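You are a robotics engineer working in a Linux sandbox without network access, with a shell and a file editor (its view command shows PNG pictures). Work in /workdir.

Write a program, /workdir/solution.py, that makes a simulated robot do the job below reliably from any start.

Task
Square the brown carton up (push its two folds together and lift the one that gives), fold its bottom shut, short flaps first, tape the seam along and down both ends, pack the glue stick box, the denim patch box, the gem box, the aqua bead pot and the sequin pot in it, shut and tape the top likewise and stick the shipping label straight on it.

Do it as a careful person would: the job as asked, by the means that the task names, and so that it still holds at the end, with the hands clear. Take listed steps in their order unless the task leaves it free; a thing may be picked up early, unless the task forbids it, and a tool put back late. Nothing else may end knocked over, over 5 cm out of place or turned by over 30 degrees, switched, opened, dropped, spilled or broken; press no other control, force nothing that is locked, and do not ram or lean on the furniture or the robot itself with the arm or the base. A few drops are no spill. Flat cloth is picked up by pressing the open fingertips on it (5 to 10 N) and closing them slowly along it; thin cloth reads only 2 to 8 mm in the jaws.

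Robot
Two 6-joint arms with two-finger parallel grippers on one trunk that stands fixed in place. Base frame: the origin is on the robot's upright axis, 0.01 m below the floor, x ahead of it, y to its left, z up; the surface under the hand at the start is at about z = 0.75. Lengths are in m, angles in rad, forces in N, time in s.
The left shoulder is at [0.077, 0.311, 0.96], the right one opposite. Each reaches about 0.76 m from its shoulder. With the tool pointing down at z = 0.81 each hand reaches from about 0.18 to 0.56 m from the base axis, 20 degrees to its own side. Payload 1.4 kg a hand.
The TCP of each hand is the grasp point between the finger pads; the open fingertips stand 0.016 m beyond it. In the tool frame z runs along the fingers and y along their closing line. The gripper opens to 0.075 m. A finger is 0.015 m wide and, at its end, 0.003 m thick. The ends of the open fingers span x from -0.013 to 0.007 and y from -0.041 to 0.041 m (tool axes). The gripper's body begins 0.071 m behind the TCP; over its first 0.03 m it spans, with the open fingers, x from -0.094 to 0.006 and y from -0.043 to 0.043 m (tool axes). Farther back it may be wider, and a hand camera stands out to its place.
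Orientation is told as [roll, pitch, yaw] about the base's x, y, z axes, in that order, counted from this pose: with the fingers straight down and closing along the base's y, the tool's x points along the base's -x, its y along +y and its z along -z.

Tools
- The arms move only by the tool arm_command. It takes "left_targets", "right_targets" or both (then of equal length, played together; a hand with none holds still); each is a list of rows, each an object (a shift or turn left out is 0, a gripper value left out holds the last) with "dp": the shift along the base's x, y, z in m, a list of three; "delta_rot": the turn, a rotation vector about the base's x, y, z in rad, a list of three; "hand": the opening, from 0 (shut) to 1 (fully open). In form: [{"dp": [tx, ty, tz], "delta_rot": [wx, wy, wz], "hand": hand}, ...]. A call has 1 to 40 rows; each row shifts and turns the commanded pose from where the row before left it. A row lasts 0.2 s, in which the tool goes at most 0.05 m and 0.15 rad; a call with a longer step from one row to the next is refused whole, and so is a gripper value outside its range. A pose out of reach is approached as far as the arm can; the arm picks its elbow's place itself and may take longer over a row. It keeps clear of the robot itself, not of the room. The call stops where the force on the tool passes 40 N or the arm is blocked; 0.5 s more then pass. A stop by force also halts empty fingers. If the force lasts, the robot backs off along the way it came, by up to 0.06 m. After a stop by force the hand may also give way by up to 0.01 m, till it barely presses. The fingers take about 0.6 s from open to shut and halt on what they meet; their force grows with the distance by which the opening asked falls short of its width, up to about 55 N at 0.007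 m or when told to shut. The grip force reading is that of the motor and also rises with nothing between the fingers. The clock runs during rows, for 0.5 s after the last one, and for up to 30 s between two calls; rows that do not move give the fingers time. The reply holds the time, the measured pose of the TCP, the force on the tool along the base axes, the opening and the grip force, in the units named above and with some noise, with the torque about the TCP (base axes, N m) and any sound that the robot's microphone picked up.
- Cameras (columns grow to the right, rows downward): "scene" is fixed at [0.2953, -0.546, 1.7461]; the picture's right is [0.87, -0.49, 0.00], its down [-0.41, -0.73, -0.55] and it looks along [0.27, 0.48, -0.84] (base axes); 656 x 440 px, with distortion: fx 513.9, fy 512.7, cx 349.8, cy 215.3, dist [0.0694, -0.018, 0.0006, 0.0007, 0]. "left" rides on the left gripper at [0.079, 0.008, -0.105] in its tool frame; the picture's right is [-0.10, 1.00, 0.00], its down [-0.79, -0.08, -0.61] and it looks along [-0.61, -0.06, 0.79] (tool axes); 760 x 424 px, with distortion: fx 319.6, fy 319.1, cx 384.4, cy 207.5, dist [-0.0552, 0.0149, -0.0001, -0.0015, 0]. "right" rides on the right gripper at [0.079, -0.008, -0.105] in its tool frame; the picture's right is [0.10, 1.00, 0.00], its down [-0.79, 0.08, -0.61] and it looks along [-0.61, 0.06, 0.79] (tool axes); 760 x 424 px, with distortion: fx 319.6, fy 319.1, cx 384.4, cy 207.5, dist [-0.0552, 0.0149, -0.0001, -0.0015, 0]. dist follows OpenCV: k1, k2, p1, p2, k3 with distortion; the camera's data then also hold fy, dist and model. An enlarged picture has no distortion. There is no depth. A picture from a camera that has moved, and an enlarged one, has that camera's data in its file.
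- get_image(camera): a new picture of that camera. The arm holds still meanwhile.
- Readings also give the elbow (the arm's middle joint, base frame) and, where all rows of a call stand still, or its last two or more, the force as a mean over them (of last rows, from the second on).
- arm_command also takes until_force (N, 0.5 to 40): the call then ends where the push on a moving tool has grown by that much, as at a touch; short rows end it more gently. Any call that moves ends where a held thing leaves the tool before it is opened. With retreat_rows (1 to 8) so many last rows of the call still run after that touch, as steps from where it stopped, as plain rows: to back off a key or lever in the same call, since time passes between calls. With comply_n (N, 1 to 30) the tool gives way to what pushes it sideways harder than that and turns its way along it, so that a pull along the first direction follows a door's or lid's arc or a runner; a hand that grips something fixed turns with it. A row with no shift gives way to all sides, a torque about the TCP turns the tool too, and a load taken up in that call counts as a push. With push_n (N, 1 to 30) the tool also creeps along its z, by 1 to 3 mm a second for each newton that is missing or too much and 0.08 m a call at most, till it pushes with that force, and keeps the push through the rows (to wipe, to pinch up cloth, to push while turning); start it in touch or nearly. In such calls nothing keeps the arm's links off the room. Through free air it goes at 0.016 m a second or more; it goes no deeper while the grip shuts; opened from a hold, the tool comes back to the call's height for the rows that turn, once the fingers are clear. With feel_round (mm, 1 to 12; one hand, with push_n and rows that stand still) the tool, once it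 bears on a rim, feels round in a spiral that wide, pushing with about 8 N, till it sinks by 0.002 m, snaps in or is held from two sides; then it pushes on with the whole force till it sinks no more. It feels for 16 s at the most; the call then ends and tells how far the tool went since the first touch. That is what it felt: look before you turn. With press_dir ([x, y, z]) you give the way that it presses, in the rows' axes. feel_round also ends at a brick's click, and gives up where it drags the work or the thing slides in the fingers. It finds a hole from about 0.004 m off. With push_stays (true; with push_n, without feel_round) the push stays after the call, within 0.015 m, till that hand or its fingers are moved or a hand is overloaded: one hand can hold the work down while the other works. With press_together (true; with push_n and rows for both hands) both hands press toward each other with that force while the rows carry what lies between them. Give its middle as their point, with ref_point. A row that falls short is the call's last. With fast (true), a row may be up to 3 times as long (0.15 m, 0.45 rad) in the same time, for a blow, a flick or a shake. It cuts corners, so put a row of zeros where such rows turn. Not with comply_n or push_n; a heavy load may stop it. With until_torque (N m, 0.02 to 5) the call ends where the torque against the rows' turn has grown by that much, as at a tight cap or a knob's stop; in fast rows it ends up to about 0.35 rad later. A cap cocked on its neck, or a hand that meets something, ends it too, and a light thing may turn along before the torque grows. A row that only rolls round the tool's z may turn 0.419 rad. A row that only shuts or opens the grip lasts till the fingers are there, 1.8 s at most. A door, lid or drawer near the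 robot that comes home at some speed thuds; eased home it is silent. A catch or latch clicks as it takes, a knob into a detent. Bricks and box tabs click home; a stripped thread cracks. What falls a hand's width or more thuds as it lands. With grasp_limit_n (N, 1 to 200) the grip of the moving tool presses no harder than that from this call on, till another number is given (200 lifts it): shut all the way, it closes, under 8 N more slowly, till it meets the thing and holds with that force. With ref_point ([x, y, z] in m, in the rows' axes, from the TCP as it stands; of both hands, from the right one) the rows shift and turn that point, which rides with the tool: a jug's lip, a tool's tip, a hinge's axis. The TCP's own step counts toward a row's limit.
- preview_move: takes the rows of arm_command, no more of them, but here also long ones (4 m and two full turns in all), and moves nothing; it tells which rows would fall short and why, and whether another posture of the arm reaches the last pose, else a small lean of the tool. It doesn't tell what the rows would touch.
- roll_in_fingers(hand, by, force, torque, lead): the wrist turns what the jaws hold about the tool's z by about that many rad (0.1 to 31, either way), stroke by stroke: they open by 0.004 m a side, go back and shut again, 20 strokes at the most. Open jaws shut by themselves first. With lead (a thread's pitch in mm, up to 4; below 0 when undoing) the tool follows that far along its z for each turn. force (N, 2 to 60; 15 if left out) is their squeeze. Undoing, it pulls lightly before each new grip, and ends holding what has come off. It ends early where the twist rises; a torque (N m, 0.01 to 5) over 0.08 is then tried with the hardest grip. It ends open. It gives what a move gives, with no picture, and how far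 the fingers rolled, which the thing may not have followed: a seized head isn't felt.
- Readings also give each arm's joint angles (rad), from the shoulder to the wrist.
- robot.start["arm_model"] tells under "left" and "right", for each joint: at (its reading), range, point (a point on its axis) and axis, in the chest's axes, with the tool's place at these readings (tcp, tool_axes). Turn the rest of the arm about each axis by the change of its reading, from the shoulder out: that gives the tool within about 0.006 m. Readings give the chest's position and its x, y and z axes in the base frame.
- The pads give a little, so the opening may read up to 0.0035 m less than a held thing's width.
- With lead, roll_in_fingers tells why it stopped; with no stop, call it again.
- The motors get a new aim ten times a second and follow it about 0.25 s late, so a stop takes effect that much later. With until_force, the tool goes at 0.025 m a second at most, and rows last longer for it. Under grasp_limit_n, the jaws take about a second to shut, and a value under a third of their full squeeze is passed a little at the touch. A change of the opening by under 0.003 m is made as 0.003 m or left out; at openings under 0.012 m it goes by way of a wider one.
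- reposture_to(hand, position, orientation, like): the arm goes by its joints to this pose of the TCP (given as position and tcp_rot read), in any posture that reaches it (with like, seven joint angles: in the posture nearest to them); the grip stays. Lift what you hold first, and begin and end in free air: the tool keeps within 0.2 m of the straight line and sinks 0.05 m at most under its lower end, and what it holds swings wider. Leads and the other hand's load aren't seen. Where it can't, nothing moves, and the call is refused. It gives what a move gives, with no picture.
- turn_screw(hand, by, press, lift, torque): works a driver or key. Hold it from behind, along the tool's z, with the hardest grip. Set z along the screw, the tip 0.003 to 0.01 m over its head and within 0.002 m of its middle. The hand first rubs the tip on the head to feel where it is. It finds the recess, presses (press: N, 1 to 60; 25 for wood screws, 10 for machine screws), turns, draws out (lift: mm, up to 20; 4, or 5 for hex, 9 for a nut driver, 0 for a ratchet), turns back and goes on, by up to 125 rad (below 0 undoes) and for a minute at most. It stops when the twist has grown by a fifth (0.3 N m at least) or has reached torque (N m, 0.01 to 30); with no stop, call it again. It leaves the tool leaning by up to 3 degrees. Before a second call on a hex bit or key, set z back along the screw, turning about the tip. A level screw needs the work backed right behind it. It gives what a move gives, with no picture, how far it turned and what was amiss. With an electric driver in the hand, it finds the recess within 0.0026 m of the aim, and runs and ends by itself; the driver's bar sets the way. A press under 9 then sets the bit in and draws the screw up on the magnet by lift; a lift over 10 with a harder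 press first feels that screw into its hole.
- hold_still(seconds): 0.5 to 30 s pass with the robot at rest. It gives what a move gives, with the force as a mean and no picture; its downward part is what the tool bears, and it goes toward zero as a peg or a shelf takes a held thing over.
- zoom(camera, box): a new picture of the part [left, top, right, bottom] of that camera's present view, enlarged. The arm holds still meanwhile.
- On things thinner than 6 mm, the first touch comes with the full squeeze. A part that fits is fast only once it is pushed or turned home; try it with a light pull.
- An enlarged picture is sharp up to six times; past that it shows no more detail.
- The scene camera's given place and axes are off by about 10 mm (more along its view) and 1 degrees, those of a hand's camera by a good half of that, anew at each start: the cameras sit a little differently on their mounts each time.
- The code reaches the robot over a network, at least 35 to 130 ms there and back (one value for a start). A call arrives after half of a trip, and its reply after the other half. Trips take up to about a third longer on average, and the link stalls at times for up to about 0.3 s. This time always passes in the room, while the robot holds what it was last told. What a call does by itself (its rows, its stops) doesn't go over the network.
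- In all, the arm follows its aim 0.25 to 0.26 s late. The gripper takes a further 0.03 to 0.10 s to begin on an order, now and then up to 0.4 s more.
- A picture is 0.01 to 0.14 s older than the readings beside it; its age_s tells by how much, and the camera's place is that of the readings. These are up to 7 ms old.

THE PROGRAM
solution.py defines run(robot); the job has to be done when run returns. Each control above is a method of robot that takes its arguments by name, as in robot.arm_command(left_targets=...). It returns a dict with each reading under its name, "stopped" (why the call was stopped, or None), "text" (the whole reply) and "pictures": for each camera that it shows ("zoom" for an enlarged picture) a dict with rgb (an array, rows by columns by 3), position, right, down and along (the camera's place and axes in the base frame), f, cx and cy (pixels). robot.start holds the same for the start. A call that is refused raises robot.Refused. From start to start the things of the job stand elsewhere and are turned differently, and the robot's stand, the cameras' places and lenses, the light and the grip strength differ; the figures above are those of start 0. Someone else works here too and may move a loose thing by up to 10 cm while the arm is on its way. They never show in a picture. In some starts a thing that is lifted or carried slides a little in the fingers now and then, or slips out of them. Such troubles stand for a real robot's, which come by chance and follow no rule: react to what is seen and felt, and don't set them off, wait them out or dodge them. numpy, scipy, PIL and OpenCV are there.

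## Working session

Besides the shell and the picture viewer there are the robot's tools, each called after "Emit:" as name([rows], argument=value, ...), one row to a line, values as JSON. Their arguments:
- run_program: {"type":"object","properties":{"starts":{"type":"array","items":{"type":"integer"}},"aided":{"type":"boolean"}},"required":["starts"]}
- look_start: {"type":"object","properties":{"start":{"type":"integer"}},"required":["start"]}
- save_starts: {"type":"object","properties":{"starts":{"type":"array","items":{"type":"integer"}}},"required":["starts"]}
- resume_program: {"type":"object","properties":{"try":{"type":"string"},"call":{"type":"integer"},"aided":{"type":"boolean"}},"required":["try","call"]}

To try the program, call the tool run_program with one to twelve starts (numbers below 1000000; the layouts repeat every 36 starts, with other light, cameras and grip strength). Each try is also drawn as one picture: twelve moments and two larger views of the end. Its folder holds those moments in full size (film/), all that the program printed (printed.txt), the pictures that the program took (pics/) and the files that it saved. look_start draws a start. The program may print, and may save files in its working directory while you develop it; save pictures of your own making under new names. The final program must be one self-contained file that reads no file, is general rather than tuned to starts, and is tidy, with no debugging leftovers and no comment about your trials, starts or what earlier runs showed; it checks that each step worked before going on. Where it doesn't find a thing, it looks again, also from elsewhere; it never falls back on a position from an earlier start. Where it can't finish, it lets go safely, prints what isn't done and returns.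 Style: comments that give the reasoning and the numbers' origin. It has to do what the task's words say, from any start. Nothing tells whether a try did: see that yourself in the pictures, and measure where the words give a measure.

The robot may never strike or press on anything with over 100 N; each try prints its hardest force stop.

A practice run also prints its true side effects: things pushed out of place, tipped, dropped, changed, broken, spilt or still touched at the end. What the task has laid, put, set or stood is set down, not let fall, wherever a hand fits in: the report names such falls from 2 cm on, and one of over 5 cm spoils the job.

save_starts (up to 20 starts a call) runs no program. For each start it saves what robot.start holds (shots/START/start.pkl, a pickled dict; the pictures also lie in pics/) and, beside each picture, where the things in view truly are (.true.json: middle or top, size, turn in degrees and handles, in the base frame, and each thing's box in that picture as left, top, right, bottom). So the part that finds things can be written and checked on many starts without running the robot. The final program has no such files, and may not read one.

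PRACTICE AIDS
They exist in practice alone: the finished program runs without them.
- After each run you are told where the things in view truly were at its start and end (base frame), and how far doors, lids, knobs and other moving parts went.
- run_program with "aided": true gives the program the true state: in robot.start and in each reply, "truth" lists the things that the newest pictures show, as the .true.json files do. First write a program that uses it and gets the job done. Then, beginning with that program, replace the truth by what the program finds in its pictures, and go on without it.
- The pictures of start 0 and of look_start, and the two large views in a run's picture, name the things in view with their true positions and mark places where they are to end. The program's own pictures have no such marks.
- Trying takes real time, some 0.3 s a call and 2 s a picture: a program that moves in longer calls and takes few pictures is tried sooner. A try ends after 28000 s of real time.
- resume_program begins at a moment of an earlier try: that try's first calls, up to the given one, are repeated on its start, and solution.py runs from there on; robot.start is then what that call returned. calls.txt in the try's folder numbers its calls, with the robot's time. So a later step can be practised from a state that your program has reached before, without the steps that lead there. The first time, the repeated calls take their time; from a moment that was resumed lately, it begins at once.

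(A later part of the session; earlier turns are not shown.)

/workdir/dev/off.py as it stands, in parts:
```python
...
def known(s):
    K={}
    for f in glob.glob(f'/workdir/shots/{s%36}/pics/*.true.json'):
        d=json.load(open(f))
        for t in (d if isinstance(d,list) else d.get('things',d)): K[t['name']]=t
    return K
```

```bash
cd /workdir && cat dev/k7_carton.py dev/k8_tape.py dev/k9_pack.py
```

```text
# ----------------------------------------------------------------------------
# Turning the carton and folding its flaps
# ----------------------------------------------------------------------------
PINCH_FORCE = 7.0
FLAP_OPENING, FLAP_GRIP = 0.035, 25.0


def carton_way(bench, goal):
    """Poses of the carton's middle from where it is to `goal`, just clear of the table, and its boxes at each.

    The first and the last pose come twice, for the hands to come and to go.
    """
    start = bench.carton.middle
    shape = bench.carton.boxes().at(start.inv())

    def afloat(pose, gap):
        return pose.shifted((bench.table + gap - shape.at(pose).corners()[..., 2].min()) * EZ)

    way = stacked([start] * 2 + [afloat(start.toward(goal, s), 0.016) for s in np.linspace(0, 1, 5)] + [afloat(goal, 0)] * 2)
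    return way, [shape.at(pose) for pose in way]


def flap_grips(width):
    """Ways to take a flap in the jaws, in the flap's frame, and their costs."""
    across, slant, face = grid(np.linspace(-1, 1, 5), np.arange(-60, 61, 10) * DEG, (-1, 1))
    grips = Pose(vec(FLAP - 0.022, across * (width / 2 - 0.038), 0), rot(EZ, slant) @ axes(-EX, face[:, None] * EY))
    return grips, 0.5 * slant**2 + 0.2 * across**2


def plan_splay(bench, walls):
    carton = bench.carton
    flaps = dict(zip(SIDES, sorted(walls, key=lambda wall: -carton.walls().p[wall, 1])))
    states = [carton] * 2 + [carton.changed(flaps={(TOP, wall): angle * DEG for wall in walls})
                             for angle in (-18, -36, -54, -26, -26)]
    grips, cost = flap_grips(SHORT)
    off = vec(np.r_[0.04, np.zeros(len(states) - 2), 0.04], 0, 0)
    options = {side: (stacked([state.flap_frames()[TOP, flaps[side]] for state in states]) @ grips[:, None].shifted(off), cost)
               for side in SIDES}
    return bench.weigh(options, dict.fromkeys(SIDES, FLAP_OPENING), [state.boxes() for state in states]), states[-1]


def splay_flaps(bench):
    """Bend the short top flaps outward, each in one hand's jaws: the hand with its camera is nearly as long as the carton."""
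    arms = bench.arms
    scored, splayed = plan_splay(bench, (RIGHT_WALL, LEFT_WALL))
    plan = bench.decide("bend the flaps out", [scored])
    bench.travel(step_of(plan, 0), dict.fromkeys(SIDES, FLAP_OPENING))
    arms.move(step_of(plan, 1), speed=0.06)
    arms.stay(dict.fromkeys(SIDES, 0), rows=1, grasp_limit_n=FLAP_GRIP)
    arms.move({side: plan[side][2:-1] for side in SIDES}, speed=0.04)
    arms.stay(dict.fromkeys(SIDES, FLAP_OPENING), rows=1)
    arms.move(step_of(plan, -1), speed=0.1)
    bench.carton = splayed


def flap_carries(bench, goals, end):
    carton = bench.carton
    wall, across, slant, face = grid(range(4), np.linspace(-1, 1, 5), np.arange(-60, 61, 10) * DEG, (-1, 1))
    grips = Pose(vec(FLAP - 0.022, across * np.where(wall % 2, 0.05, 0.08), 0), rot(EZ, slant) @ axes(-EX, face[:, None] * EY))
    grips = carton.middle.inv() @ carton.flap_frames()[end][wall] @ grips
    plans = []
    for goal, cost in goals:
        way, boxes = carton_way(bench, goal)
        off = vec(np.r_[0.05, np.zeros(len(way) - 2), 0.05] * (1 if end == TOP else -1), 0, 0)
        plans += bench.weigh_hands(way @ grips[:, None].shifted(off), cost + 0.5 * slant**2 + 0.2 * across**2, FLAP_OPENING, boxes)
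    return plans


def carry_by_flap(bench, goals, end):
    """Take one of the open flaps at `end` in the jaws and set the carton's middle at the best of the `goals`."""
    arms, carton = bench.arms, bench.carton
    plan = bench.decide("carry the carton", flap_carries(bench, goals, end))
    side, = plan
    bench.rest(OTHER[side])
    bench.travel(step_of(plan, 0), {side: FLAP_OPENING})
    arms.move(step_of(plan, 1), speed=0.06)
    arms.stay({side: 0}, rows=1, grasp_limit_n=FLAP_GRIP)
    arms.move({side: plan[side][2:-1]}, speed=0.1)
    arms.stay({side: FLAP_OPENING}, rows=1)
    arms.move(step_of(plan, -1), speed=0.1)
    bench.carton = carton.changed(plan[side][-2] @ plan[side][1].inv() @ carton.pose)


def plan_roll(bench, wall, place, turn):
    """Scored plan for rolling the upturned carton onto a long `wall`, to end at `place`, turned about the vertical by `turn`."""
    carton, start = bench.carton, bench.carton.middle
    way_round = 1 if wall == BACK_WALL else -1
    shape, axis = carton.boxes().at(start.inv()), start.R[:, 1] * way_round
    edge, hinge = vec(HINGE[0] + FLAP, 0, way_round * (SHORT / 2 + CARD)), vec(-0.022, 0, -way_round * 0.06)
    end = Pose((*place, bench.table + SHORT / 2 + CARD), rot(EZ, turn) @ rot(axis, np.pi / 2) @ start.R)
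    # Held there, it hangs tipped by about 60 degrees, which is well past the dead point of 45.
    landing = end.turned(np.outer(vec(-30, -15, 0) * DEG, rot(EZ, turn) @ axis), end @ edge)
    hanging = start.turned(60 * DEG * axis, start @ hinge)
    hanging = hanging.shifted((bench.table + 0.025 - (hanging @ edge)[2]) * EZ)
    way = stacked([start, start, hanging, landing[0].shifted(0.025 * EZ), *landing, end])
    gaps = np.r_[0.035, np.zeros(len(way) - 2), 0.035]
    turned = rot(EZ, turn * (np.arange(len(way)) > 2) * vec(0, 0.5, 1)[:, None, None]) @ ATTITUDES[:, None]
    turned = turned.reshape(-1, len(way), 3, 3)
    options, inward = {}, {}
    for side in SIDES:
        out = -MIRROR[side] * np.sign(start.R[1, 1])
        inward[side] = -out * way.R[..., 1]
        tips = Pose(way @ (hinge + out * vec(0, LONG / 2 + CARD + gaps, 0)), turned)
        options[side] = tips @ Pose(-TIP), 3 * (1 - dot(turned[..., 2], inward[side]).min(-1))
    score, plan = bench.weigh(options, dict.fromkeys(SIDES, 0), [shape.at(pose) for pose in way])
    return score, (plan, way, inward)


def roll_over(bench, plans):
    """Two shut fingertips on the short walls make a hinge, by which the carton is rolled over its lower edge."""
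    arms, carton = bench.arms, bench.carton
    plan, way, inward = bench.decide("turn the carton over", plans)
    bench.travel(step_of(plan, 0), dict.fromkeys(SIDES, 0))
    arms.settle(*SIDES, tolerance=0.004, tries=2)
    arms.move(step_of(plan, 1), speed=0.04)
    for k in range(1, len(way) - 1):
        arms.move(step_of(plan, k), speed=0.05, push={side: PINCH_FORCE * inward[side][k] for side in SIDES})
    arms.stay(push=dict.fromkeys(SIDES, ZERO), rows=3)
    arms.move(step_of(plan, -1), speed=0.06)
    bench.carton = carton.changed(way[-1] @ carton.middle.inv() @ carton.pose)


def two_tip_strokes(frames):
    """Ways for two open fingertips to follow a flap's outer face through its `frames`, and their costs."""
    first, last, twist, untwist, face = grid(np.arange(-60, 21, 10) * DEG, np.arange(0, 61, 10) * DEG,
                                             *[np.arange(-30, 31, 10) * DEG] * 2, (0, np.pi))
    share = np.linspace(0, 1, len(frames))
    lean, twist = [a[:, None] + (b - a)[:, None] * share for a, b in ((first, last), (twist, untwist))]
    tips = Pose(vec(0.069 - 0.03 * np.abs(twist), 0, -CARD / 2), rot(EZ, twist) @ rot(EY, lean) @ rot(EZ, face)[:, None])
    # Leaning more than 45 degrees away from the camera, the fingers would lie on their sloping edges.
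    on_edge = np.maximum(lean * np.cos(face)[:, None] - 35 * DEG, 0)[:, -1] / (10 * DEG)
    return frames @ tips @ Pose(-TIP), (1 - np.cos(lean) + 3 * twist**2).mean(-1) + on_edge**2


def one_tip_strokes(frames):
    """The same for shut fingertips, which may come from any side."""
    follow = frames[-1].turn_to(frames) * vec(0, 0.3)[:, None, None, None]
    turned = (rot(follow) @ ATTITUDES[:, None]).reshape(-1, len(frames), 3, 3)
    strokes = Pose(frames @ (0.062, 0, -CARD / 2), turned) @ Pose(-TIP)
    return strokes, 1 - dot(turned[..., 2], frames.R[..., 2]).mean(-1)


def plan_fold(bench, end, walls, angle, strokes, opening):
    carton = bench.carton.squared()
    flaps = dict(zip(SIDES, sorted(walls, key=lambda wall: -carton.walls().p[wall, 1])))
    states = [carton.changed(flaps={(end, wall): carton.flaps[end, wall] * (1 - share) + angle * share - back for wall in walls})
              for share, back in [(0, 22 * DEG * np.sign(angle))] + [(share, 0) for share in np.linspace(0, 1, 7)]]
    pushed_face = Pose(R=rot(EX, np.pi * (angle < 0)))
    frames = {side: stacked([state.flap_frames()[end, flaps[side]] for state in states]) @ pushed_face for side in SIDES}
    boxes = [state.boxes() for state in states[1:2] + states[1:]]
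    return bench.weigh({side: strokes(frames[side]) for side in SIDES}, dict.fromkeys(SIDES, opening), boxes), frames


def fold_pair(bench, end, walls, angle, strokes, opening, hold):
    """Fold two opposite flaps at once, so that the two pushes cancel and the carton stays where it is."""
    arms = bench.arms
    scored, frames = plan_fold(bench, end, walls, angle, strokes, opening)
    plan = bench.decide("fold the flaps", [scored])
    bench.travel(step_of(plan, 0), dict.fromkeys(SIDES, opening))
    for k, force in enumerate((0, 2, 3, 4, 4.5, 5, 6), 1):
        arms.move(step_of(plan, k), speed=0.06, push={side: force * frames[side].R[k, :, 2] for side in SIDES})
    bench.wait(hold)
    arms.move({side: plan[side][-2:0:-1] for side in SIDES}, speed=0.1, push=dict.fromkeys(SIDES, ZERO))
    bench.carton = bench.carton.squared().changed(flaps={(end, wall): 0.72 * angle for wall in walls})


def plan_tuck(bench, end, wall, short):
    carton = bench.carton.changed(flaps={(end, short): 95 * DEG})
    states = [carton] * 2 + [carton.changed(flaps={(end, wall): angle * DEG}) for angle in (18, 36)]
    grips, cost = flap_grips(LONG)
    off = vec(0.045, 0, 0, 0)
    folds = stacked([state.flap_frames()[end, wall] for state in states]) @ grips[:, None].shifted(vec(off, 0, 0))
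    across, attitude = grid((-0.04, -0.025, 0.025, 0.04), range(len(ATTITUDES)))
    tips = carton.flap_frames()[end, short] @ vec(0.052, across[:, None], -CARD / 2 - off)
    holds = Pose(tips, ATTITUDES[attitude, None]) @ Pose(-TIP)
    score, plan = bench.weigh({LEFT: (folds, cost), RIGHT: (holds, 0.3 * tilt(ATTITUDES[attitude]) ** 2)},
                              {LEFT: 0.02, RIGHT: 0}, [state.boxes() for state in states])
    return score, (plan, states[-1])


def shut_flap(bench, end, wall, side):
    """Push a long flap shut and keep it pressed down. The other hand has hold of the carton and pushes back."""
    arms, carton, brace = bench.arms, bench.carton, OTHER[side]
    angles = np.linspace(carton.flaps[end, wall], np.pi / 2, 7)
    states = [carton.changed(flaps={(end, wall): angle}) for angle in np.r_[angles[0] - 25 * DEG, angles]]
    frames = stacked([state.flap_frames()[end, wall] for state in states])
    plan = bench.choose("shut a long flap", {side: one_tip_strokes(frames)}, {side: 0}, [state.boxes() for state in states[1:2] + states[1:]])
    bench.travel(step_of(plan, 0), {side: 0})
    for k, force in enumerate((0, 6, 7, 7, 7, 7, 7), 1):
        push = force * frames.R[k, :, 2]
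        arms.move(step_of(plan, k), speed=0.05, push={side: push, brace: (*-0.8 * push[:2], arms.push[brace][2])})
    arms.stay(push={side: -12 * EZ}, rows=3)
    bench.carton = states[-1]


def fold_long_flaps(bench, end, short):
    """A short flap that stands 10 degrees proud would jam the long ones, so the flap `short` is held down at first."""
    arms = bench.arms
    near, far = sorted((FRONT_WALL, BACK_WALL), key=lambda wall: bench.carton.walls().p[wall, 0])
    plan, tucked = bench.decide("fold a long flap", [plan_tuck(bench, end, far, short)])
    bench.travel(step_of(plan, 0), {LEFT: FLAP_OPENING, RIGHT: 0})
    arms.move(step_of(plan, 1), speed=0.05, push={RIGHT: -1.5 * EZ})
    arms.stay({LEFT: 0}, rows=1, grasp_limit_n=FLAP_GRIP)
    arms.move({LEFT: plan[LEFT][2:]}, speed=0.04, push={LEFT: -3 * EZ})
    arms.move({RIGHT: plan[RIGHT][0]}, speed=0.1, push={RIGHT: ZERO})
    bench.carton = tucked
    shut_flap(bench, end, near, RIGHT)
    arms.move({LEFT: plan[LEFT][2]}, speed=0.05, push={LEFT: ZERO})
    arms.stay({LEFT: FLAP_OPENING}, rows=1)
    arms.move({LEFT: plan[LEFT][2].shifted(0.04 * EZ)}, speed=0.1)
    bench.carton = bench.carton.changed(flaps={(end, far): 16 * DEG})
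    shut_flap(bench, end, far, LEFT)
    bench.wait(20)
    bench.carton = bench.carton.changed(flaps={(end, near): 53 * DEG, (end, far): 53 * DEG})
    arms.move({side: arms.aim[side].shifted(0.065 * EZ - 0.03 * bench.carton.walls().R[wall, :, 2])
               for side, wall in zip(SIDES, (far, near))}, speed=0.06, push=dict.fromkeys(SIDES, ZERO))


# ----------------------------------------------------------------------------
# The tape gun
# ----------------------------------------------------------------------------
ROLLER, ROLLER_RADIUS = vec(0.106, -0.057, 0.029), 0.0125
GUN_WEIGHT, GUN_CENTRE = 3.7, vec(-0.01, -0.012, 0.025)
HANDLE_OPENING = 0.05
CARRY_GRIP = Pose((-0.09, -0.027, 0.024), down(0, 25 * DEG))
TAPING_GRIP = Pose((-0.08, -0.027, 0.024), down(np.pi, 0))


def take_gun(bench, grip):
    arms, at = bench.arms, bench.places[GUN] @ grip
    bench.travel({RIGHT: at @ Pose(-0.06 * EZ)}, {RIGHT: HANDLE_OPENING})
    arms.move({RIGHT: at}, speed=0.06)
    arms.settle(RIGHT, tolerance=0.003, tries=2)
    arms.stay({RIGHT: 0}, rows=1, grasp_limit_n=200)
    del bench.places[GUN]
    bench.held = grip.inv()
    arms.burden[RIGHT], bench.load[RIGHT] = (GUN_WEIGHT, bench.held @ GUN_CENTRE), GUN_SHAPE.at(bench.held).balls()
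    arms.move({RIGHT: at.shifted(0.04 * EZ)}, speed=0.06)


def put_gun(bench, place):
    arms, at = bench.arms, place @ bench.held.inv()
    bench.travel({RIGHT: at.shifted(0.04 * EZ)})
    arms.move({RIGHT: at}, speed=0.05)
    arms.burden[RIGHT], bench.load[RIGHT], bench.places[GUN] = (0.0, ZERO), NO_BALLS, place
    arms.stay(push={RIGHT: ZERO}, rows=2)
    arms.stay({RIGHT: HANDLE_OPENING}, rows=1)
    arms.move({RIGHT: at @ Pose(-0.06 * EZ)}, speed=0.1)


def lid_frame(carton):
    """The middle of the standing carton's upper face: x along the seam to the left, z up."""
    along = carton.pose.R[:, 1] * np.sign(carton.pose.R[1, 1])
    return Pose(carton.middle.p + (HINGE[0] + CARD / 2) * EZ, axes(EZ, along))


def gun_on_lid(x, z, lean):
    return Pose(vec(x, 0, z), rot(-EY, lean) @ axes(EY, -EZ)) @ Pose(-ROLLER)


# The roller's way in the lid's frame: x, z, lean of the gun in degrees, and push along x and z.
END = LONG / 2 + CARD + ROLLER_RADIUS
ROLL_FORCE, HOLD_FORCE = 5.0, 12.0
UP_FIRST_END = [(-END - 0.035, -0.048, 40, 0, 0), (-END - 0.004, -0.05, 40, 0, 0), (-END, -0.052, 40, ROLL_FORCE, 0),
                (-END, -0.006, 40, ROLL_FORCE, 0), (-END, -0.006, 40, 0, 0), (-END + 0.002, 0.014, 25, 0, 0)]
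FIRST_HALF = [(-0.116, 0.014, 10, 0, 0), (-0.114, 0.0125, 10, 0, -ROLL_FORCE), (-0.015, 0.0125, 10, 0, -ROLL_FORCE)]
SECOND_HALF = [(0.05, 0.0125, 10, 0, -ROLL_FORCE), (0.118, 0.0125, 0, 0, -ROLL_FORCE), (0.118, 0.0125, 0, 0, 0)]
DOWN_LAST_END = [(END + 0.006, 0.016, -30, 0, 0), (END + 0.008, -0.012, -54, 0, 0), (END, -0.012, -54, 0, 0),
                 (END, -0.012, -54, -ROLL_FORCE, 0), (END, -0.062, -54, -ROLL_FORCE, 0)]
CUT = [(END, -0.07, -50, -2, 0), (END + 0.006, -0.07, -22, -2, 0)]
CLEAR = [(END + 0.03, -0.06, -22, 0, 0), (END + 0.03, 0.045, -12, 0, 0), (0.0, 0.05, 15, 0, 0)]


def gun_stroke(bench, way):
    x, z, lean = np.transpose(way)[:3]
    return lid_frame(bench.carton) @ gun_on_lid(x, z, lean * DEG) @ bench.held.inv()


def roll_tape(bench, way):
    """Run the roller along a part of its way and return what was heard."""
    heard = ""
    for pose, (*_, along, up) in zip(gun_stroke(bench, way), way):
        bench.arms.move({RIGHT: pose}, speed=0.025 if along or up else 0.05, push={RIGHT: lid_frame(bench.carton).R @ (along, 0, up)})
        heard += bench.arms.reply.get("heard") or ""
    return heard


def plan_beside_gun(bench, way, holds, cost, opening):
    """The best of the left hand's `holds` on the lid (poses of its fingertips) while the gun goes its `way`."""
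    gun = gun_stroke(bench, way[:1] + way)
    strokes = lid_frame(bench.carton) @ holds[:, None].shifted(vec(0, 0, np.r_[0.05, np.zeros(len(way))])) @ Pose(-TIP)
    return bench.weigh({RIGHT: (gun[None], 0), LEFT: (strokes, cost)}, {LEFT: opening, RIGHT: 0.022})


def plan_straddle(bench):
    lean, twist, face = grid(np.arange(0, 60, 5) * DEG, np.arange(-20, 21, 10) * DEG, (0, np.pi))
    holds = Pose((0.06, 0, 0), rot(EZ, twist) @ rot(EY, lean) @ rot(EZ, face) @ TOOL_DOWN)
    return plan_beside_gun(bench, FIRST_HALF, holds, (lean - 0.5) ** 2 + twist**2, FULL_OPENING)


def plan_pin(bench):
    x, attitude = grid((0.0, 0.05, 0.08, 0.105), range(len(ATTITUDES)))
    holds = Pose(vec(x, -0.066, 0), ATTITUDES[attitude])
    return plan_beside_gun(bench, SECOND_HALF[-1:] + DOWN_LAST_END[::2] + CUT[1:] + CLEAR[:2], holds, 0.5 * tilt(holds.R) ** 2, 0)


def tape_seam(bench, end):
    arms = bench.arms
    ajar, shut = bench.carton, bench.carton.changed(flaps={(end, wall): np.pi / 2 for wall in range(4)})
    bench.carton = shut
    hold = bench.decide("hold the long flaps down", [plan_straddle(bench)])[LEFT]
    pin = bench.decide("steady the carton", [plan_pin(bench)])[LEFT]
    bench.carton = ajar
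    bench.travel({RIGHT: gun_stroke(bench, UP_FIRST_END)[0], LEFT: hold[0].shifted(0.02 * EZ)}, {LEFT: FULL_OPENING})
    arms.move({LEFT: hold[1]}, speed=0.05, push={LEFT: -HOLD_FORCE * EZ})
    bench.carton = shut
    roll_tape(bench, UP_FIRST_END + FIRST_HALF)
    arms.stay(push={LEFT: ZERO}, rows=2)
    arms.move({LEFT: hold[0]})
    bench.rest(LEFT)
    roll_tape(bench, SECOND_HALF)
    bench.travel({LEFT: pin[0]}, {LEFT: 0})
    arms.move({LEFT: pin[1]}, speed=0.05)
    arms.stay(push={LEFT: -HOLD_FORCE * EZ})
    roll_tape(bench, DOWN_LAST_END + CUT + CLEAR[:2])
    arms.stay(push={LEFT: ZERO}, rows=2)
    arms.move({LEFT: pin[0]})
    bench.rest(LEFT)
    roll_tape(bench, CLEAR[2:])


# ----------------------------------------------------------------------------
# Packing
# ----------------------------------------------------------------------------
ITEM_GRIP = 12.0
# Two rows along the carton. The fingers' roots leave no room to set anything nearer to a long wall.
SLOTS = {"glue stick box": (0.05, 0.037), "denim patch box": (0.059, -0.033), "gem box": (-0.057, 0.036),
         "aqua bead pot": (-0.086, -0.034), "sequin pot": (-0.027, -0.034)}


def plan_packing(bench, name):
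    long, wide, high = ITEM_SIZES[name]
    lid = lid_frame(bench.carton)
    floor = lid.shifted((bench.table + 2 * CARD - lid.p[2]) * EZ)
    turn, lean, roll, along = grid(np.arange(0, 360, 15 if long == wide else 180) * DEG, np.arange(-20, 41, 5) * DEG,
                                   np.arange(-18, 19, 3) * DEG, np.unique(np.linspace(-1, 1, 5) * max(long / 2 - 0.025, 0)))
    grip = Pose(vec(along, 0, max(0.02, high - 0.012)), down(0, lean))
    opening = min(wide + 0.026, FULL_OPENING)
    raised = np.maximum(TIP[2] + 0.002 + opening / 2 * np.abs(np.sin(roll)) - grip.p[:, 2], 0)
    pick = bench.places[name] @ Pose(vec(0, 0, raised), rot(EZ, turn)) @ grip.turned(roll[:, None] * EX)
    x, y = SLOTS[name]
    # On the way in, hand and camera keep to the middle; up there the arm reaches only with a leaning hand.
    entry = [floor @ Pose(vec(-0.09 * np.sin(a), 0, z), down(np.pi, a)) for a, z in ((np.maximum(lean, 0.55), 0.215), (np.maximum(lean, 0.2), 0.11))]
    put = floor @ planar(x, 0.3 * y, raised, np.pi) @ grip
    steps = [pick.shifted(0.05 * EZ), pick, *entry, put.shifted(0.045 * EZ), put]
    strokes = Pose(np.stack([step.p for step in steps], 1), np.stack([step.R for step in steps], 1))
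    cost = (roll / 0.2) ** 2 + (along / 0.04) ** 2 + lean**2
    return bench.weigh({LEFT: (strokes, cost)}, {LEFT: opening - 0.02}, touched=(name, BOARD), alone=True), floor


def pack_item(bench, name):
    arms, wide = bench.arms, ITEM_SIZES[name][1]
    scored, floor = plan_packing(bench, name)
    stroke = bench.decide(f"pack the {name}", [scored])[LEFT]
    y = SLOTS[name][1]
    inside = [stroke[3], *stroke[4:].shifted(0.7 * y * floor.R[:, 1]).turned(3 * DEG * np.sign(y) * floor.R[:, 0])]
    bench.travel({LEFT: stroke[0]}, {LEFT: min(wide + 0.026, FULL_OPENING)})
    arms.move({LEFT: stroke[1].shifted(0.025 * EZ)}, speed=0.06)
    arms.settle(LEFT)
    arms.move({LEFT: stroke[1]}, speed=0.05)
    arms.stay({LEFT: 0}, rows=1, grasp_limit_n=ITEM_GRIP)
    bench.load[LEFT] = SHAPES[name].at(stroke[1].inv() @ bench.places.pop(name)).balls()
    arms.move({LEFT: stroke[0]}, speed=0.06)
    bench.travel({LEFT: stroke[2]})
    arms.move({LEFT: inside[:-1]}, speed=0.06)
    arms.settle(LEFT, tolerance=0.003, tries=2)
    arms.move({LEFT: inside[-1]}, speed=0.04)
    arms.stay({LEFT: wide + 0.008}, rows=1)
    bench.load[LEFT] = NO_BALLS
    arms.move({LEFT: inside[1::-1] + [stroke[2]]}, speed=0.08)
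```

```bash
cd /workdir && cat dev/devlib.py dev/tp.py dev/e8.py dev/B dev/L dev/build.py dev/dry.py dev/off.py dev/util.py
```

```text
# ---- dev harness ----
import pickle, time, json, traceback
np.set_printoptions(precision=3, suppress=True, linewidth=220)
CACHED = True
_LOG = open('log.txt', 'w')
def log(*a):
    print(*a, file=_LOG); _LOG.flush()
_SKIP = ('left_', 'right_', 'chest', 't:', 'left joints allow', 'right joints allow', 'taken', 'stops so far')
class Spy:
    saved = None
    def __init__(self, robot, n0=0):
        self._r = robot; self.start = robot.start; self.Refused = robot.Refused; self.n = n0
        self._c = None; self.wall = 2; self.truth = {}; self.arms = None; self.hist = []; self.seen = set(); self.state_fn = None; self.states = {}
        self._note(robot.start)
    def _note(self, r):
        self.seen = set()
        for t in r.get('truth') or []:
            self.truth[t['name']] = t; self.seen.add(t['name'])
    def carton(self):
        T = self.truth
        s = ''
        if 'brown carton' in self.seen:
            c = T['brown carton']; s = f"C{c['centre']} y{c['yaw']:.0f} t{c['tilt']}"
        elif 'brown carton inside' in self.seen:
            c = T['brown carton inside']; s = f"I{c['top']} y{c['yaw']:.0f}"
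        wall = None
        for k in sorted(self.seen):
            if 'now' in T[k]:
                if k.endswith('wall'): wall = 180 - T[k]['now'] if 'back' in k else T[k]['now']
                elif abs(T[k]['now']) > 2.9: s += ' ' + ''.join(w[0] for w in k.split()[2:4]) + f"={T[k]['now']:.0f}"
        if wall is not None: s += f' W={wall:.1f}'; self.wall = wall
        return s
    def __getattr__(self, name):
        f = getattr(self._r, name)
        def g(**k):
            if self.state_fn: self.states[self.n] = self.state_fn()
            r = f(**k); self.n += 1; self._note(r)
            rec = {a: b for a, b in r.items() if a != 'pictures'}; rec['n'] = self.n; rec['call'] = name
            if self.arms:
                rec['aim'] = {s: (p.p, p.R) for s, p in self.arms.aim.items()}; rec['sent'] = {s: (p.p, p.R) for s, p in self.arms.sent.items()}
                rec['push'] = dict(self.arms.push); rec['wanted'] = dict(self.arms.wanted); rec['going'] = dict(self.arms.going); rec['trim'] = dict(self.arms.trim); rec['offset'] = dict(self.arms.offset); rec['width'] = dict(self.arms.width); rec['point'] = dict(self.arms.point); rec['burden'] = dict(self.arms.burden)
            self.hist.append(rec)
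            s = f"#{self.n} {name[:4]}"
            if name in ('get_image', 'zoom'):
                c = self.carton()
                if c == self._c or not c: return r
                s += ' ' + k['camera'] + ' ' + c; self._c = c
            if 'left_position' in r:
                s += f" t={r['t']}"
                for side in SIDES:
                    if side + '_targets' in k or k.get('hand') == side or name == 'hold_still':
                        P = read_pose(r, side)
                        if self.arms:
                            keep = self.arms.reply; self.arms.reply = r; P = self.arms.pose(side); self.arms.reply = keep
                        s += f" | {side[0].upper()}{P.p}"
                        if self.arms:
                            A = self.arms.aim[side]
                            s += f" e{np.round((P.p - A.p) * 1000).astype(int)} r{np.round(rotvec(P.R @ A.R.T) / DEG).astype(int)}"
                        s += f" F{np.round(r.get(side + '_mean force', r[side + '_ft_force'])).astype(int)} w{r[side + '_gripper_width'] * 1000:.1f}"
                c = self.carton()
                if c != getattr(self, '_c', None): s += ' ' + c
                self._c = c
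            ex = [l for l in r['text'].split('\n') if not l.startswith(_SKIP) and 'times; it has' not in l]
            if ex: s += '  !! ' + ' / '.join(ex)
            log(s)
            return r
        return g
    def save(self):
        if self.state_fn: self.states[self.n] = self.state_fn()
        pickle.dump(self.hist, open('hist.pkl', 'wb')); pickle.dump(self.states, open('states.pkl', 'wb'))

def true_flat(robot):
    """frame: x toward top flaps, y to left; origin at left fold, on the table"""
    c = robot.truth['brown carton inside']
    return planar(*c['top'][:2], robot.table, (c['yaw'] + 90) * DEG) @ Pose((0.0448, 0.12, 0))
WALLN = ('front', 'right', 'back', 'left')
def true_carton(robot, guess=None):
    T = robot.truth
    if guess is None: guess = Carton(true_flat(robot) @ Pose((0, -0.12, CARD)))
    def make(x): return Carton(Pose(guess.pose.p + x[:3], rot(x[3:6]) @ guess.pose.R), guess.corner + x[6], flaps)
    flaps = guess.flaps.copy()
    for e, en in enumerate(('bottom', 'top')):
        for w, wn in enumerate(WALLN):
            if f'brown carton {wn} {en} flap' in robot.seen: flaps[e, w] = T[f'brown carton {wn} {en} flap']['now'] * DEG
    names = ['brown carton'] + [f'brown carton {w} wall' for w in WALLN[1:]] + [f'brown carton {w} {e} flap' for e in ('bottom', 'top') for w in WALLN]
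    def f(x):
        c = make(x); p = c.boxes().pose.p
        r = [p[i] - T[n]['centre'] for i, n in enumerate(names) if n in robot.seen]
        if 'brown carton inside' in robot.seen: r.append(c.pose @ (-0.0448, 0, 0.085) - T['brown carton inside']['top'])
        return np.r_[np.ravel(r), x * 0.002]
    o = least_squares(f, np.zeros(7))
    if np.abs(o.fun).max() > 0.003: log('true_carton residual', np.abs(o.fun).max())
    return make(o.x)
def true_gun(robot):
    t = robot.truth['red tape gun']
    return planar(*t['handles'][0][:2], robot.table, t['yaw'] * DEG) @ Pose((0.1235, 0.027, 0))
OFFSETS = {28: {'left': [1.51, 0.02, 0.05, -2.63, 1.3, -3.61], 'right': [-0.57, 0.18, 0.1, -0.55, 1.24, 2.26]}, 35: {'left': [-0.66, 0.1, 0.13, 3.26, 0.83, 0.87], 'right': [-0.1, -0.04, 0.42, 0.59, -3.59, -0.52]}}
def peek(robot, at, size=0.3):
    """zoom the scene camera on a place"""
    c = SCENE0 or robot.start['pictures']['scene']
    d = np.asarray(at) - c['position']; z = d @ c['along']
    u, v = c['cx'] + c['f'] * (d @ c['right']) / z, c['cy'] + c['f'] * (d @ c['down']) / z
    h = c['f'] * size / z
    return robot.zoom(camera='scene', box=[int(max(0, u - h)), int(max(0, v - h * .67)), int(min(656, u + h)), int(min(440, v + h * .67))])

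def run(robot):
    t0 = time.time()
    spy = Spy(robot, RESUME_N)
    arms = Arms(spy) if 'left_position' in spy.start else None
    if RESUME:
        h = pickle.loads(RESUME)
        spy.start = {**h['reply'], **spy.start}
        spy.truth = {**h['truth'], **spy.truth}
        arms = Arms(spy)
        arms.aim = {s: Pose(*a) for s, a in h['aim'].items()}
        arms.sent = {s: Pose(*a) for s, a in h['sent'].items()}; arms.going = h['going']; arms.push = h['push']; arms.wanted = h['wanted']; arms.trim = h['trim']; arms.offset = h['offset']; arms.width = h['width']; arms.point = h.get('point', arms.point); arms.burden = h.get('burden', arms.burden)
        if h['reply'].get('stopped'): [arms.resync(s) for s in SIDES]
        spy.saved = h.get('state')
    spy.arms = arms
    spy.truth = {**KNOWN, **spy.truth}
    if 'shipping label' in KNOWN: spy.table = TABLE
    if START in OFFSETS and not RESUME and CACHED:
        arms.offset = {s: np.array(OFFSETS[START][s]) * DEG for s in SIDES}; [arms.resync(s) for s in SIDES]
    try:
        experiment(spy, arms)
    except Exception:
        log(traceback.format_exc()); print([l.strip()[:150] for l in traceback.format_exc().split('\n') if l.strip() and '^^' not in l and 'File' not in l][2:][-4:])
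    spy.save()
    log('real time', round(time.time() - t0))

def describe(R):
    return f"z{np.round(R[:,2],2)} cam{np.round(R[:,0],2)}"
CAM = {LEFT: (vec(0.079, 0.008, -0.105), axes(vec(-0.61, -0.06, 0.79), vec(-0.1, 1, 0))), RIGHT: (vec(0.079, -0.008, -0.105), axes(vec(-0.61, 0.06, 0.79), vec(0.1, 1, 0)))}
def hand_peek(robot, A, side, at, size=0.08):
    d = (A.pose(side) @ Pose(*CAM[side])).inv() @ at
    u, v, h = 380 + 320 * d[0] / d[2], 212 + 320 * d[1] / d[2], 320 * size / abs(d[2])
    u, v = np.clip(u, 20, 740), np.clip(v, 20, 404)
    return robot.zoom(camera=side, box=[int(max(0, u - h)), int(max(0, v - h * .56)), int(min(760, u + h)), int(min(424, v + h * .56))])

ISDRY = 'DRY' in globals()
def plain(o):
    if type(o).__name__ in ('Pose', 'Boxes', 'Carton', 'Mount', 'Lens'): return ('OBJ', type(o).__name__, plain(vars(o)))
    if isinstance(o, dict): return {k: plain(v) for k, v in o.items()}
    if isinstance(o, (list, tuple)): return type(o)(plain(v) for v in o)
    if isinstance(o, np.ndarray): return np.array(o)
    return o
def unplain(o):
    if isinstance(o, tuple) and len(o) == 3 and isinstance(o[0], str) and o[0] == 'OBJ':
        x = object.__new__(globals()[o[1]]); vars(x).update(unplain(o[2])); return x
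    if isinstance(o, dict): return {k: unplain(v) for k, v in o.items()}
    if isinstance(o, (list, tuple)): return type(o)(unplain(v) for v in o)
    return o
def true_place(robot, name):
    T = robot.truth; z = robot.table
    if name == GUN: return true_gun(robot)
    if name == FEEDER: t = KNOWN['shipping label']; return planar(*t['centre'][:2], z, (t['yaw'] + 90) * DEG) @ Pose((0.027, 0, 0))
    if name == BOARD:
        if 'order board' in T: t = T['order board']; return planar(*t['centre'][:2], z, (t['yaw'] + 90) * DEG)
        return planar(*np.mean([KNOWN[n]['centre'][:2] for n in ('denim patch box', 'gem box') if n in KNOWN], 0), z, (KNOWN['glue stick box']['yaw'] + 90) * DEG)
    t = T[name]; return planar(*t['centre'][:2], t['foot_top_z'][0], t['yaw'] * DEG)
class DevBench(Bench):
    def __init__(self, robot, arms):
        Bench.__init__(self, robot); self.arms = arms
        if getattr(robot, 'saved', None): vars(self).update(unplain(robot.saved))
        else:
            self.table = robot.table
            self.places = {n: true_place(robot, n) for n in SHAPES if n in robot.truth or n in (FEEDER, BOARD) or (n == GUN and 'red tape gun' in robot.truth)}
            x = KNOWN['shipping label']['centre'][0]
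            self.clutter = Boxes.spanning((x + 0.04, x + 0.3, -0.2, 0.3, self.table, self.table + 0.27))
            self.carton = true_carton(robot)
        robot.state_fn = lambda: plain({k: v for k, v in vars(self).items() if k not in ('robot', 'arms', 'eyes')})
    def decide(self, what, plans):
        log('>', what, 'scores', sorted(round(float(p[0]), 2) for p in plans)[:3])
        plan = Bench.decide(self, what, plans)
        for side, s in (plan if isinstance(plan, dict) else plan[0]).items(): log('>    ', side, 'margin', margin(side, s).min().round(2), describe(s.R[0]), '->', describe(s.R[-1]))
        return plan
    def see_carton(self, size=0.28):
        if ISDRY: return
        peek(self.robot, self.carton.middle.p, size)
        was = self.carton; self.carton = true_carton(self.robot, was); d = was.middle.inv() @ self.carton.middle
        log('  carton', self.carton.middle.p, 'moved', np.round(1000 * (self.carton.middle.p - was.middle.p)), np.round(was.middle.turn_to(self.carton.middle) / DEG), 'corner', round(self.carton.corner / DEG, 1), np.round(self.carton.flaps / DEG).astype(int).tolist())
def standing(x, y, yaw, up):
    """middle pose; yaw = heading of the long side's normal"""
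    return Pose((x, y, 0), rot(EZ, yaw) @ rot(EY, np.pi / 2 if up == BOTTOM else -np.pi / 2))
_roll=roll_tape
def roll_tape(b,way):
    h=''
    for w in way:
        h+=_roll(b,[w]); g=lid_frame(b.carton).inv()@b.arms.pose(RIGHT)@b.held
        if not ISDRY: log('>  cmd',round(w[0]*1000),round(w[1]*1000),w[2:],'roller',np.round(1000*(g@ROLLER)),'lean',round(np.arctan2(g.R[0,0],-g.R[2,0])/DEG),b.arms.reply.get('heard'),b.robot.carton()[:26])
    return h
def look_from(b,side,at,eye,size=0.1):
    az,el,d,roll=grid(np.arange(-180,180,15)*DEG,np.arange(0,80,10)*DEG,(0.2,0.25,0.3,0.36),np.arange(0,360,20)*DEG)
    u=vec(np.cos(az)*np.cos(el),np.sin(az)*np.cos(el),np.sin(el))
    cam=Pose(at+u*d[:,None],axes(-u,np.cross(-u,EZ))@rot(EZ,roll)@rot(EX,-0.3))
    st=(cam@Pose(*CAM[side]).inv())[:,None]
    p=b.choose('look',{side:(st,8*(1-dot(u,unit(eye)))+d)},{side:0.075},[b.carton.boxes()])
    b.travel(step_of(p,0),{side:0.075})
def experiment(robot, A):
    b=DevBench(robot,A); b.see_carton()
    fold_long_flaps(b,TOP,1); b.rest(LEFT); b.see_carton()
    assert b.carton.flaps[1].min()>0.7
    take_gun(b,TAPING_GRIP)
    b.held=(Pose((-0.005,0.008,-0.005))@TAPING_GRIP).inv(); A.point[RIGHT]=b.held@ROLLER
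    if ISDRY: b.carton.flaps[1,0::2]=55*DEG
    tape_seam(b,TOP); b.see_carton()
    put_gun(b,planar(0.39,-0.45,robot.table,-110*DEG)@Pose((0.085,0.027,0)))
    lid=lid_frame(b.carton)
    look_from(b,LEFT,lid@(0.1,0,-0.02),lid.R@(1,0,0.8)); robot.get_image(camera=LEFT)
    look_from(b,RIGHT,lid@(-0.1,0,-0.02),lid.R@(-1,0,0.8)); robot.get_image(camera=RIGHT)
#!/bin/bash
# B exp start   |  B exp start runnumber call
cd /workdir; python3 dev/build.py $1 $2 $3 $4 && python3 dev/dry.py $2
#!/bin/bash
# show logs of newest run(s) + montage of the last (or S=start)
cd /workdir; n=$(ls runs | tail -1 | cut -c1-3); for d in $(ls -d runs/${n}_start${S:-*}); do echo $d; cut -c1-${W:-330} $d/log.txt | grep -E "${G:-.}" | tail -${N:-60} | sed -E "s/ arm_ t=[0-9.]+//; s/ +/ /g; s/\[ /[/g; s/ (bb|fb|lb|rb)=90//g; s/ t90//; s/ W=90\.[0-9]//"; done; python3 dev/mont.py $(basename $d) "${1:-}" ${2:-3} ${3:-520}
import sys,glob,pickle,json,os
exp=sys.argv[1]
src=''.join(open(f).read() for f in sorted(glob.glob('/workdir/dev/k[0-9]*.py')))
res=None;n=0;sc=None
START=int(sys.argv[2]); KNOWN={}
for f in glob.glob(f'/workdir/shots/{START%36}/pics/*.true.json'):
    d=json.load(open(f))
    for t in (d if isinstance(d,list) else d.get('things',d)): KNOWN[t['name']]=t
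for f in glob.glob(f'/workdir/runs/019_start{START}/hist.pkl'):
    for h in pickle.load(open(f,'rb')):
        for t in h.get('truth') or []: KNOWN[t['name']]=t
TABLE=KNOWN['glue stick box']['foot_top_z'][0]-0.008
if len(sys.argv)>3:
    d=glob.glob(f'/workdir/runs/{int(sys.argv[3]):03d}_start{START}*')[0]; n=int(sys.argv[4])
    H=[h for h in pickle.load(open(d+'/hist.pkl','rb')) if h['n']<=n]
    truth={}
    for h in H:
        for t in h.get('truth') or []: truth[t['name']]=t
    rep=[h for h in H if 'left_position' in h][-1]
    st=pickle.load(open(d+'/states.pkl','rb')).get(n)
    res=pickle.dumps({**{k:H[-1][k] for k in ('aim','sent','going','trim','push','wanted','offset','width','point','burden') if k in H[-1]},'reply':rep,'truth':truth,'state':st})
    s=int(os.path.basename(d).split('start')[1].split('_')[0])
    f=d+'/pics/000_scene.json'
    sc=json.load(open(f if os.path.exists(f) else f'/workdir/shots/{s}/pics/000_scene.json'))
    print('resume',os.path.basename(d),n)
src+=f"\nRESUME={res!r}\nRESUME_N={n}\nSCENE0={sc!r}\nSTART={START}\nKNOWN={KNOWN!r}\nTABLE={TABLE}\n"+open('/workdir/dev/devlib.py').read()+'\n'+''.join(open('/workdir/dev/'+e).read() for e in exp.split(','))
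open('/workdir/solution.py','w').write(src)
compile(src,'solution.py','exec')
# offline dry run of solution.py with an ideal robot (reach check only)
import sys,os,pickle,json,glob,tempfile
import numpy as np
from scipy.spatial.transform import Rotation
start=int(sys.argv[1])%36
src=open('/workdir/solution.py').read()
os.chdir(tempfile.mkdtemp())
G={'DRY':True}
exec(compile(src,'solution.py','exec'),G)
st=pickle.load(open(f'/workdir/shots/{start}/start.pkl','rb'))
truth={}
for f in glob.glob(f'/workdir/shots/{start}/pics/*.true.json'):
    d=json.load(open(f))
    for t in (d if isinstance(d,list) else d.get('things',d)): truth[t['name']]=t
class Fake:
    class Refused(Exception): pass
    def __init__(s):
        s.start=dict(st); s.start['truth']=list(truth.values()); s.r=dict(s.start); s.r['text']=''; s.r['stopped']=None
        s.P={k:G['read_pose'](st,k) for k in G['SIDES']}; s.worst=(9,)
        if G.get('RESUME'):
            h=pickle.loads(G['RESUME']); s.P={k:G['Pose'](*v) for k,v in h['sent'].items()}
            s.start={'pictures':st['pictures'],**h['reply'],'truth':list(h['truth'].values())}; s.r={**s.start,'text':'','stopped':None}
        s.n=0
    def arm_command(s,**k):
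        s.n+=1
        for side in G['SIDES']:
            for row in k.get(side+'_targets',[]):
                P=s.P[side]; s.P[side]=G['Pose'](P.p+row['dp'],G['rot'](row['delta_rot'])@P.R)
                if 'hand' in row: s.r[side+'_gripper_width']=row['hand']*.075
                m=G['margin'](side,s.P[side])
                if m<s.worst[0]: s.worst=(round(m,3),s.n,side,np.round(s.P[side].p,3))
            s.r[side+'_position']=list(s.P[side].p); s.r[side+'_tcp_rot']=list(Rotation.from_matrix(s.P[side].R@G['TOOL_DOWN']).as_euler('xyz'))
        return dict(s.r)
    def reposture_to(s,**k): return dict(s.r)
    def preview_move(s,**k): return {"text":""}
    def hold_still(s,**k): s.n+=1; return dict(s.r)
    def get_image(s,camera): s.n+=1; return {'text':'','pictures':st['pictures']}
    def zoom(s,camera,box): s.n+=1; return {'text':'','pictures':{'zoom':st['pictures'][camera]}}
G['Arms'].pose=lambda self,side: self.aim[side] if side in self.aim else G['read_pose'](self.reply,side)
F=Fake(); G['run'](F); print(''.join(l for l in open('log.txt') if l.startswith('>')),end=''); print('dry calls',F.n,'worst margin',F.worst)
exec(open('/workdir/dev/util.py').read())
class FakeArms:
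    aim=dict(REST); width={s:0.0 for s in SIDES}
def bench0(table=0.74):
    b=object.__new__(Bench); b.arms=FakeArms(); b.table=table; b.places={}; b.clutter=Boxes(); b.load={s:NO_BALLS for s in SIDES}; return b
def put(b,x,y,R,flaps=np.zeros((2,4))):
    c=Carton(Pose(),np.pi/2,flaps); c=c.changed(Pose((x,y,0),R)@c.middle.inv())
    b.carton=c.changed(c.pose.shifted((b.table-c.boxes().corners()[...,2].min())*EZ)); return b.carton
def standR(yaw,up): return rot(EZ,yaw*DEG)@rot(EY,np.pi/2 if up==BOTTOM else -np.pi/2)
def known(s):
    K={}
    for f in glob.glob(f'/workdir/shots/{s%36}/pics/*.true.json'):
        d=json.load(open(f))
        for t in (d if isinstance(d,list) else d.get('things',d)): K[t['name']]=t
    return K
import sys,glob,json,pickle,os
sys.path.insert(0,'/workdir/dev')
for _f in sorted(glob.glob('/workdir/dev/k[0-9]*.py')): exec(compile(open(_f).read(),_f,'exec'))
from PIL import Image
np.set_printoptions(precision=3,suppress=True,linewidth=200)
def loadpic(f):
    c=json.load(open(f[:-4]+'.json')); c={k:(np.array(v) if isinstance(v,list) else v) for k,v in c.items()}
    c['rgb']=np.array(Image.open(f).convert('RGB')); return c
def rundir(n,s=None):
    return sorted(glob.glob(f'/workdir/runs/{int(n):03d}_start'+('*' if s is None else str(s))))[0]
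def hist(n,s=None): return pickle.load(open(rundir(n,s)+'/hist.pkl','rb'))
def save(im,f='/workdir/dev/m.png'): Image.fromarray(im).save(f)
```

```bash
cd /workdir && cat dev/e3.py && cat dev/mont.py && ls runs | tail -30 && python3 -c "
exec(open('dev/off.py').read())
K=known(28)
for k,v in K.items(): print(k,v)
"
```

```text
def square(robot,A,top=110):
    L,R=SIDES
    def sp(side,**k): return dev_space(robot,A,side,**k)
    C=true_flat(robot); K=true_carton(robot)
    def F(*f): return C.R@vec(*f)
    ang=vec(2,6,15,30,50,70,90,top)*DEG
    pts=np.vstack([(0,-0.425,0.04),(0,-0.425,0.0),vec(0,-0.24-0.17*np.cos(ang)-0.005*np.sin(ang),0.17*np.sin(ang)-0.006-0.008*np.sin(ang))])
    r=poke(sp(R,work=K.boxes(),opening=0),C@pts,((overhang(ATTITUDES,F(0,1,0))-0.15)/0.05)**2+tilt(ATTITUDES)**2+3*dot(ATTITUDES[...,1],F(1,0,0))**2,name='r')
    l=poke(sp(L,work=K.changed(corner=85*DEG).boxes(),opening=0),C@np.array([(0,0.015,0.0),(0,0.004,0.0)]),(np.maximum(overhang(ATTITUDES,F(0,-1,0))+0.15,0)/0.05)**2+tilt(ATTITUDES)**2+3*dot(ATTITUDES[...,1],F(1,0,0))**2,name='l')
    A.move({R:sp(R,work=K.boxes()).route(A.aim[R],r[0]),L:sp(L,work=K.boxes()).route(A.aim[L],l[0].shifted(0.04*EZ))},{R:0,L:0})
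    A.move({L:l[0],R:r[1]},speed=0.08)
    A.move({L:l[1],R:r[2]},speed=0.03,push={L:F(0,-3,-4),R:F(0,3,-1)})
    A.stay(rows=6,push={L:F(0,-19,-6),R:F(0,19,0)})
    for P,f,t in zip(r[3:],(17,12,7,4,3,2,2),(0,0,0,0.1,0.2,0.35,0.5)):
        A.move({R:P,L:l[1].turned(F(-t,0,0),l[1]@TIP)},speed=0.06,push={L:F(0,-f,-2-f/5),R:F(0,f,0)})
    return C,l,r
def experiment(robot, A):
    L,R=SIDES
    C,l,r=square(robot,A)
    A.move({R:r[-1].shifted(C.R@(0,-0.12,0))},speed=0.08,push={L:ZERO,R:ZERO})
    robot.hold_still(seconds=2);robot.hold_still(seconds=20)
    peek(robot,C@(0,-0.2,0.05),0.35)
import sys,glob
from PIL import Image,ImageDraw
# usage: mont.py run [pattern|n,n,..] [cols] [width]
d=sorted(glob.glob(f'/workdir/runs/{sys.argv[1]}*'))[-1]
pat=sys.argv[2] if len(sys.argv)>2 else ''
cols=int(sys.argv[3]) if len(sys.argv)>3 else 3
w=int(sys.argv[4]) if len(sys.argv)>4 else 520
fs=sorted(glob.glob(d+'/pics/*.png'),key=lambda f:(int(f.split('/')[-1].split('_')[0]),f))
num=lambda f:int(f.split('/')[-1].split('_')[0])
if pat and pat[0].isdigit():
    if '-' in pat:
        a,b=map(int,pat.split('-')); fs=[f for f in fs if a<=num(f)<=b]
    else: fs=[f for f in fs if num(f) in list(map(int,pat.split(',')))]
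else: fs=[f for f in fs if pat in f.split('/')[-1] and num(f)>0]
if not fs: Image.new("RGB",(8,8)).save("/workdir/dev/m.png"); sys.exit()
h=int(w*(0.67 if any(Image.open(f).width==656 for f in fs) else 0.56))
W=Image.new('RGB',(w*cols,h*((len(fs)+cols-1)//cols)))
for i,f in enumerate(fs):
    im=Image.open(f).convert('RGB'); im=im.resize((w,int(im.height*w/im.width)),Image.LANCZOS)
    ImageDraw.Draw(im).text((3,3),f.split('/')[-1][:-4],fill=(255,0,0))
    W.paste(im,(w*(i%cols),h*(i//cols)))
W.save('/workdir/dev/m.png')
027_start28
028_start28
029_start28
030_start28
031_start28
032_start28
033_start28
034_start28
035_start28
036_start28
037_start28
038_start28
039_start28
040_start28
041_start28
042_start28
043_start28
044_start28
045_start28
046_start28
047_start28
048_start28
049_start28
050_start28
051_start28
052_start28
053_start28
054_start28
055_start28
056_start28
brown carton {'name': 'brown carton', 'centre': [0.493, 0.022, 0.75], 'size': [0.24, 0.101, 0.004], 'yaw': -91.0, 'tilt': 0, 'foot_top_z': [0.748, 0.751], 'box': [68, 252, 203, 293]}
glue stick box {'name': 'glue stick box', 'centre': [0.617, 0.331, 0.768], 'size': [0.11, 0.042, 0.024], 'yaw': -80.0, 'tilt': 0, 'foot_top_z': [0.756, 0.78], 'box': [309, 291, 348, 324]}
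brown carton inside {'name': 'brown carton inside', 'top': [0.449, 0.023, 0.836], 'size': [0.228, 0.158], 'yaw': -91.0}
denim patch box {'name': 'denim patch box', 'centre': [0.538, 0.317, 0.767], 'size': [0.1, 0.052, 0.022], 'yaw': -80.0, 'tilt': 0, 'foot_top_z': [0.756, 0.778], 'box': [309, 262, 328, 295]}
gem box {'name': 'gem box', 'centre': [0.458, 0.303, 0.769], 'size': [0.07, 0.046, 0.026], 'yaw': -80.0, 'tilt': 0, 'foot_top_z': [0.756, 0.782], 'box': [235, 237, 264, 261]}
aqua bead pot {'name': 'aqua bead pot', 'centre': [0.373, 0.334, 0.775], 'size': [0.048, 0.048, 0.038], 'yaw': -80.0, 'tilt': 0, 'foot_top_z': [0.756, 0.794], 'box': [240, 189, 283, 234]}
sequin pot {'name': 'sequin pot', 'centre': [0.389, 0.245, 0.775], 'size': [0.048, 0.048, 0.038], 'yaw': -80.0, 'tilt': 0, 'foot_top_z': [0.756, 0.794], 'box': [182, 208, 228, 251]}
shipping label {'name': 'shipping label', 'centre': [0.673, -0.267, 0.823], 'size': [0.076, 0.114, 0.0], 'yaw': -87.0, 'tilt': 0, 'foot_top_z': [0.822, 0.824], 'box': [-14, 372, 72, 401]}
brown carton back bottom flap {'name': 'brown carton back bottom flap', 'centre': [0.396, -0.145, 0.76], 'handles': [[0.36, -0.184, 0.76]], 'moves': 'turns', 'axis': [-0.02, -1.0, 0.0], 'pivot': [0.439, -0.146, 0.76], 'now': 0.0, 'shut_open': [90.0, 0.0], 'box': [-13, 233, 70, 285]}
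brown carton front bottom flap {'name': 'brown carton front bottom flap', 'centre': [0.4, 0.024, 0.75], 'handles': [[0.366, 0.064, 0.75]], 'moves': 'turns', 'axis': [0.02, 1.0, 0.0], 'pivot': [0.443, 0.023, 0.75], 'now': 0.0, 'shut_open': [90.0, 0.0], 'box': [-8, 212, 170, 270]}
brown carton right bottom flap {'name': 'brown carton right bottom flap', 'centre': [0.399, -0.181, 0.753], 'handles': [[0.365, -0.153, 0.752]], 'moves': 'turns', 'axis': [0.02, 1.0, -0.03], 'pivot': [0.442, -0.182, 0.753], 'now': -0.0, 'shut_open': [90.0, 0.0]}
brown carton left bottom flap {'name': 'brown carton left bottom flap', 'centre': [0.404, 0.059, 0.757], 'handles': [[0.369, 0.033, 0.758]], 'moves': 'turns', 'axis': [-0.02, -1.0, 0.03], 'pivot': [0.447, 0.058, 0.757], 'now': 0.0, 'shut_open': [90.0, 0.0], 'box': [31, 217, 170, 275]}
brown carton back wall {'name': 'brown carton back wall', 'centre': [0.49, -0.147, 0.76], 'moves': 'turns', 'axis': [-1.0, 0.02, 0.0], 'pivot': [0.487, -0.267, 0.758], 'now': 178.0, 'shut_open': [90.0, 0.0], 'box': [-13, 271, 114, 325]}
brown carton right wall {'name': 'brown carton right wall', 'centre': [0.489, -0.183, 0.753], 'moves': 'turns', 'axis': [-1.0, 0.02, 0.0], 'pivot': [0.491, -0.098, 0.751], 'now': 2.0, 'shut_open': [90.0, 0.0]}
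brown carton left wall {'name': 'brown carton left wall', 'centre': [0.494, 0.057, 0.757], 'moves': 'turns', 'axis': [-1.0, 0.02, 0.0], 'pivot': [0.492, -0.028, 0.758], 'now': 2.0, 'shut_open': [90.0, 0.0], 'box': [74, 256, 202, 308]}
brown carton back top flap {'name': 'brown carton back top flap', 'centre': [0.583, -0.15, 0.76], 'handles': [[0.618, -0.15, 0.76]], 'moves': 'turns', 'axis': [0.02, 1.0, 0.0], 'pivot': [0.54, -0.149, 0.76], 'now': 0.0, 'shut_open': [90.0, 0.0], 'box': [-3, 307, 141, 348]}
```

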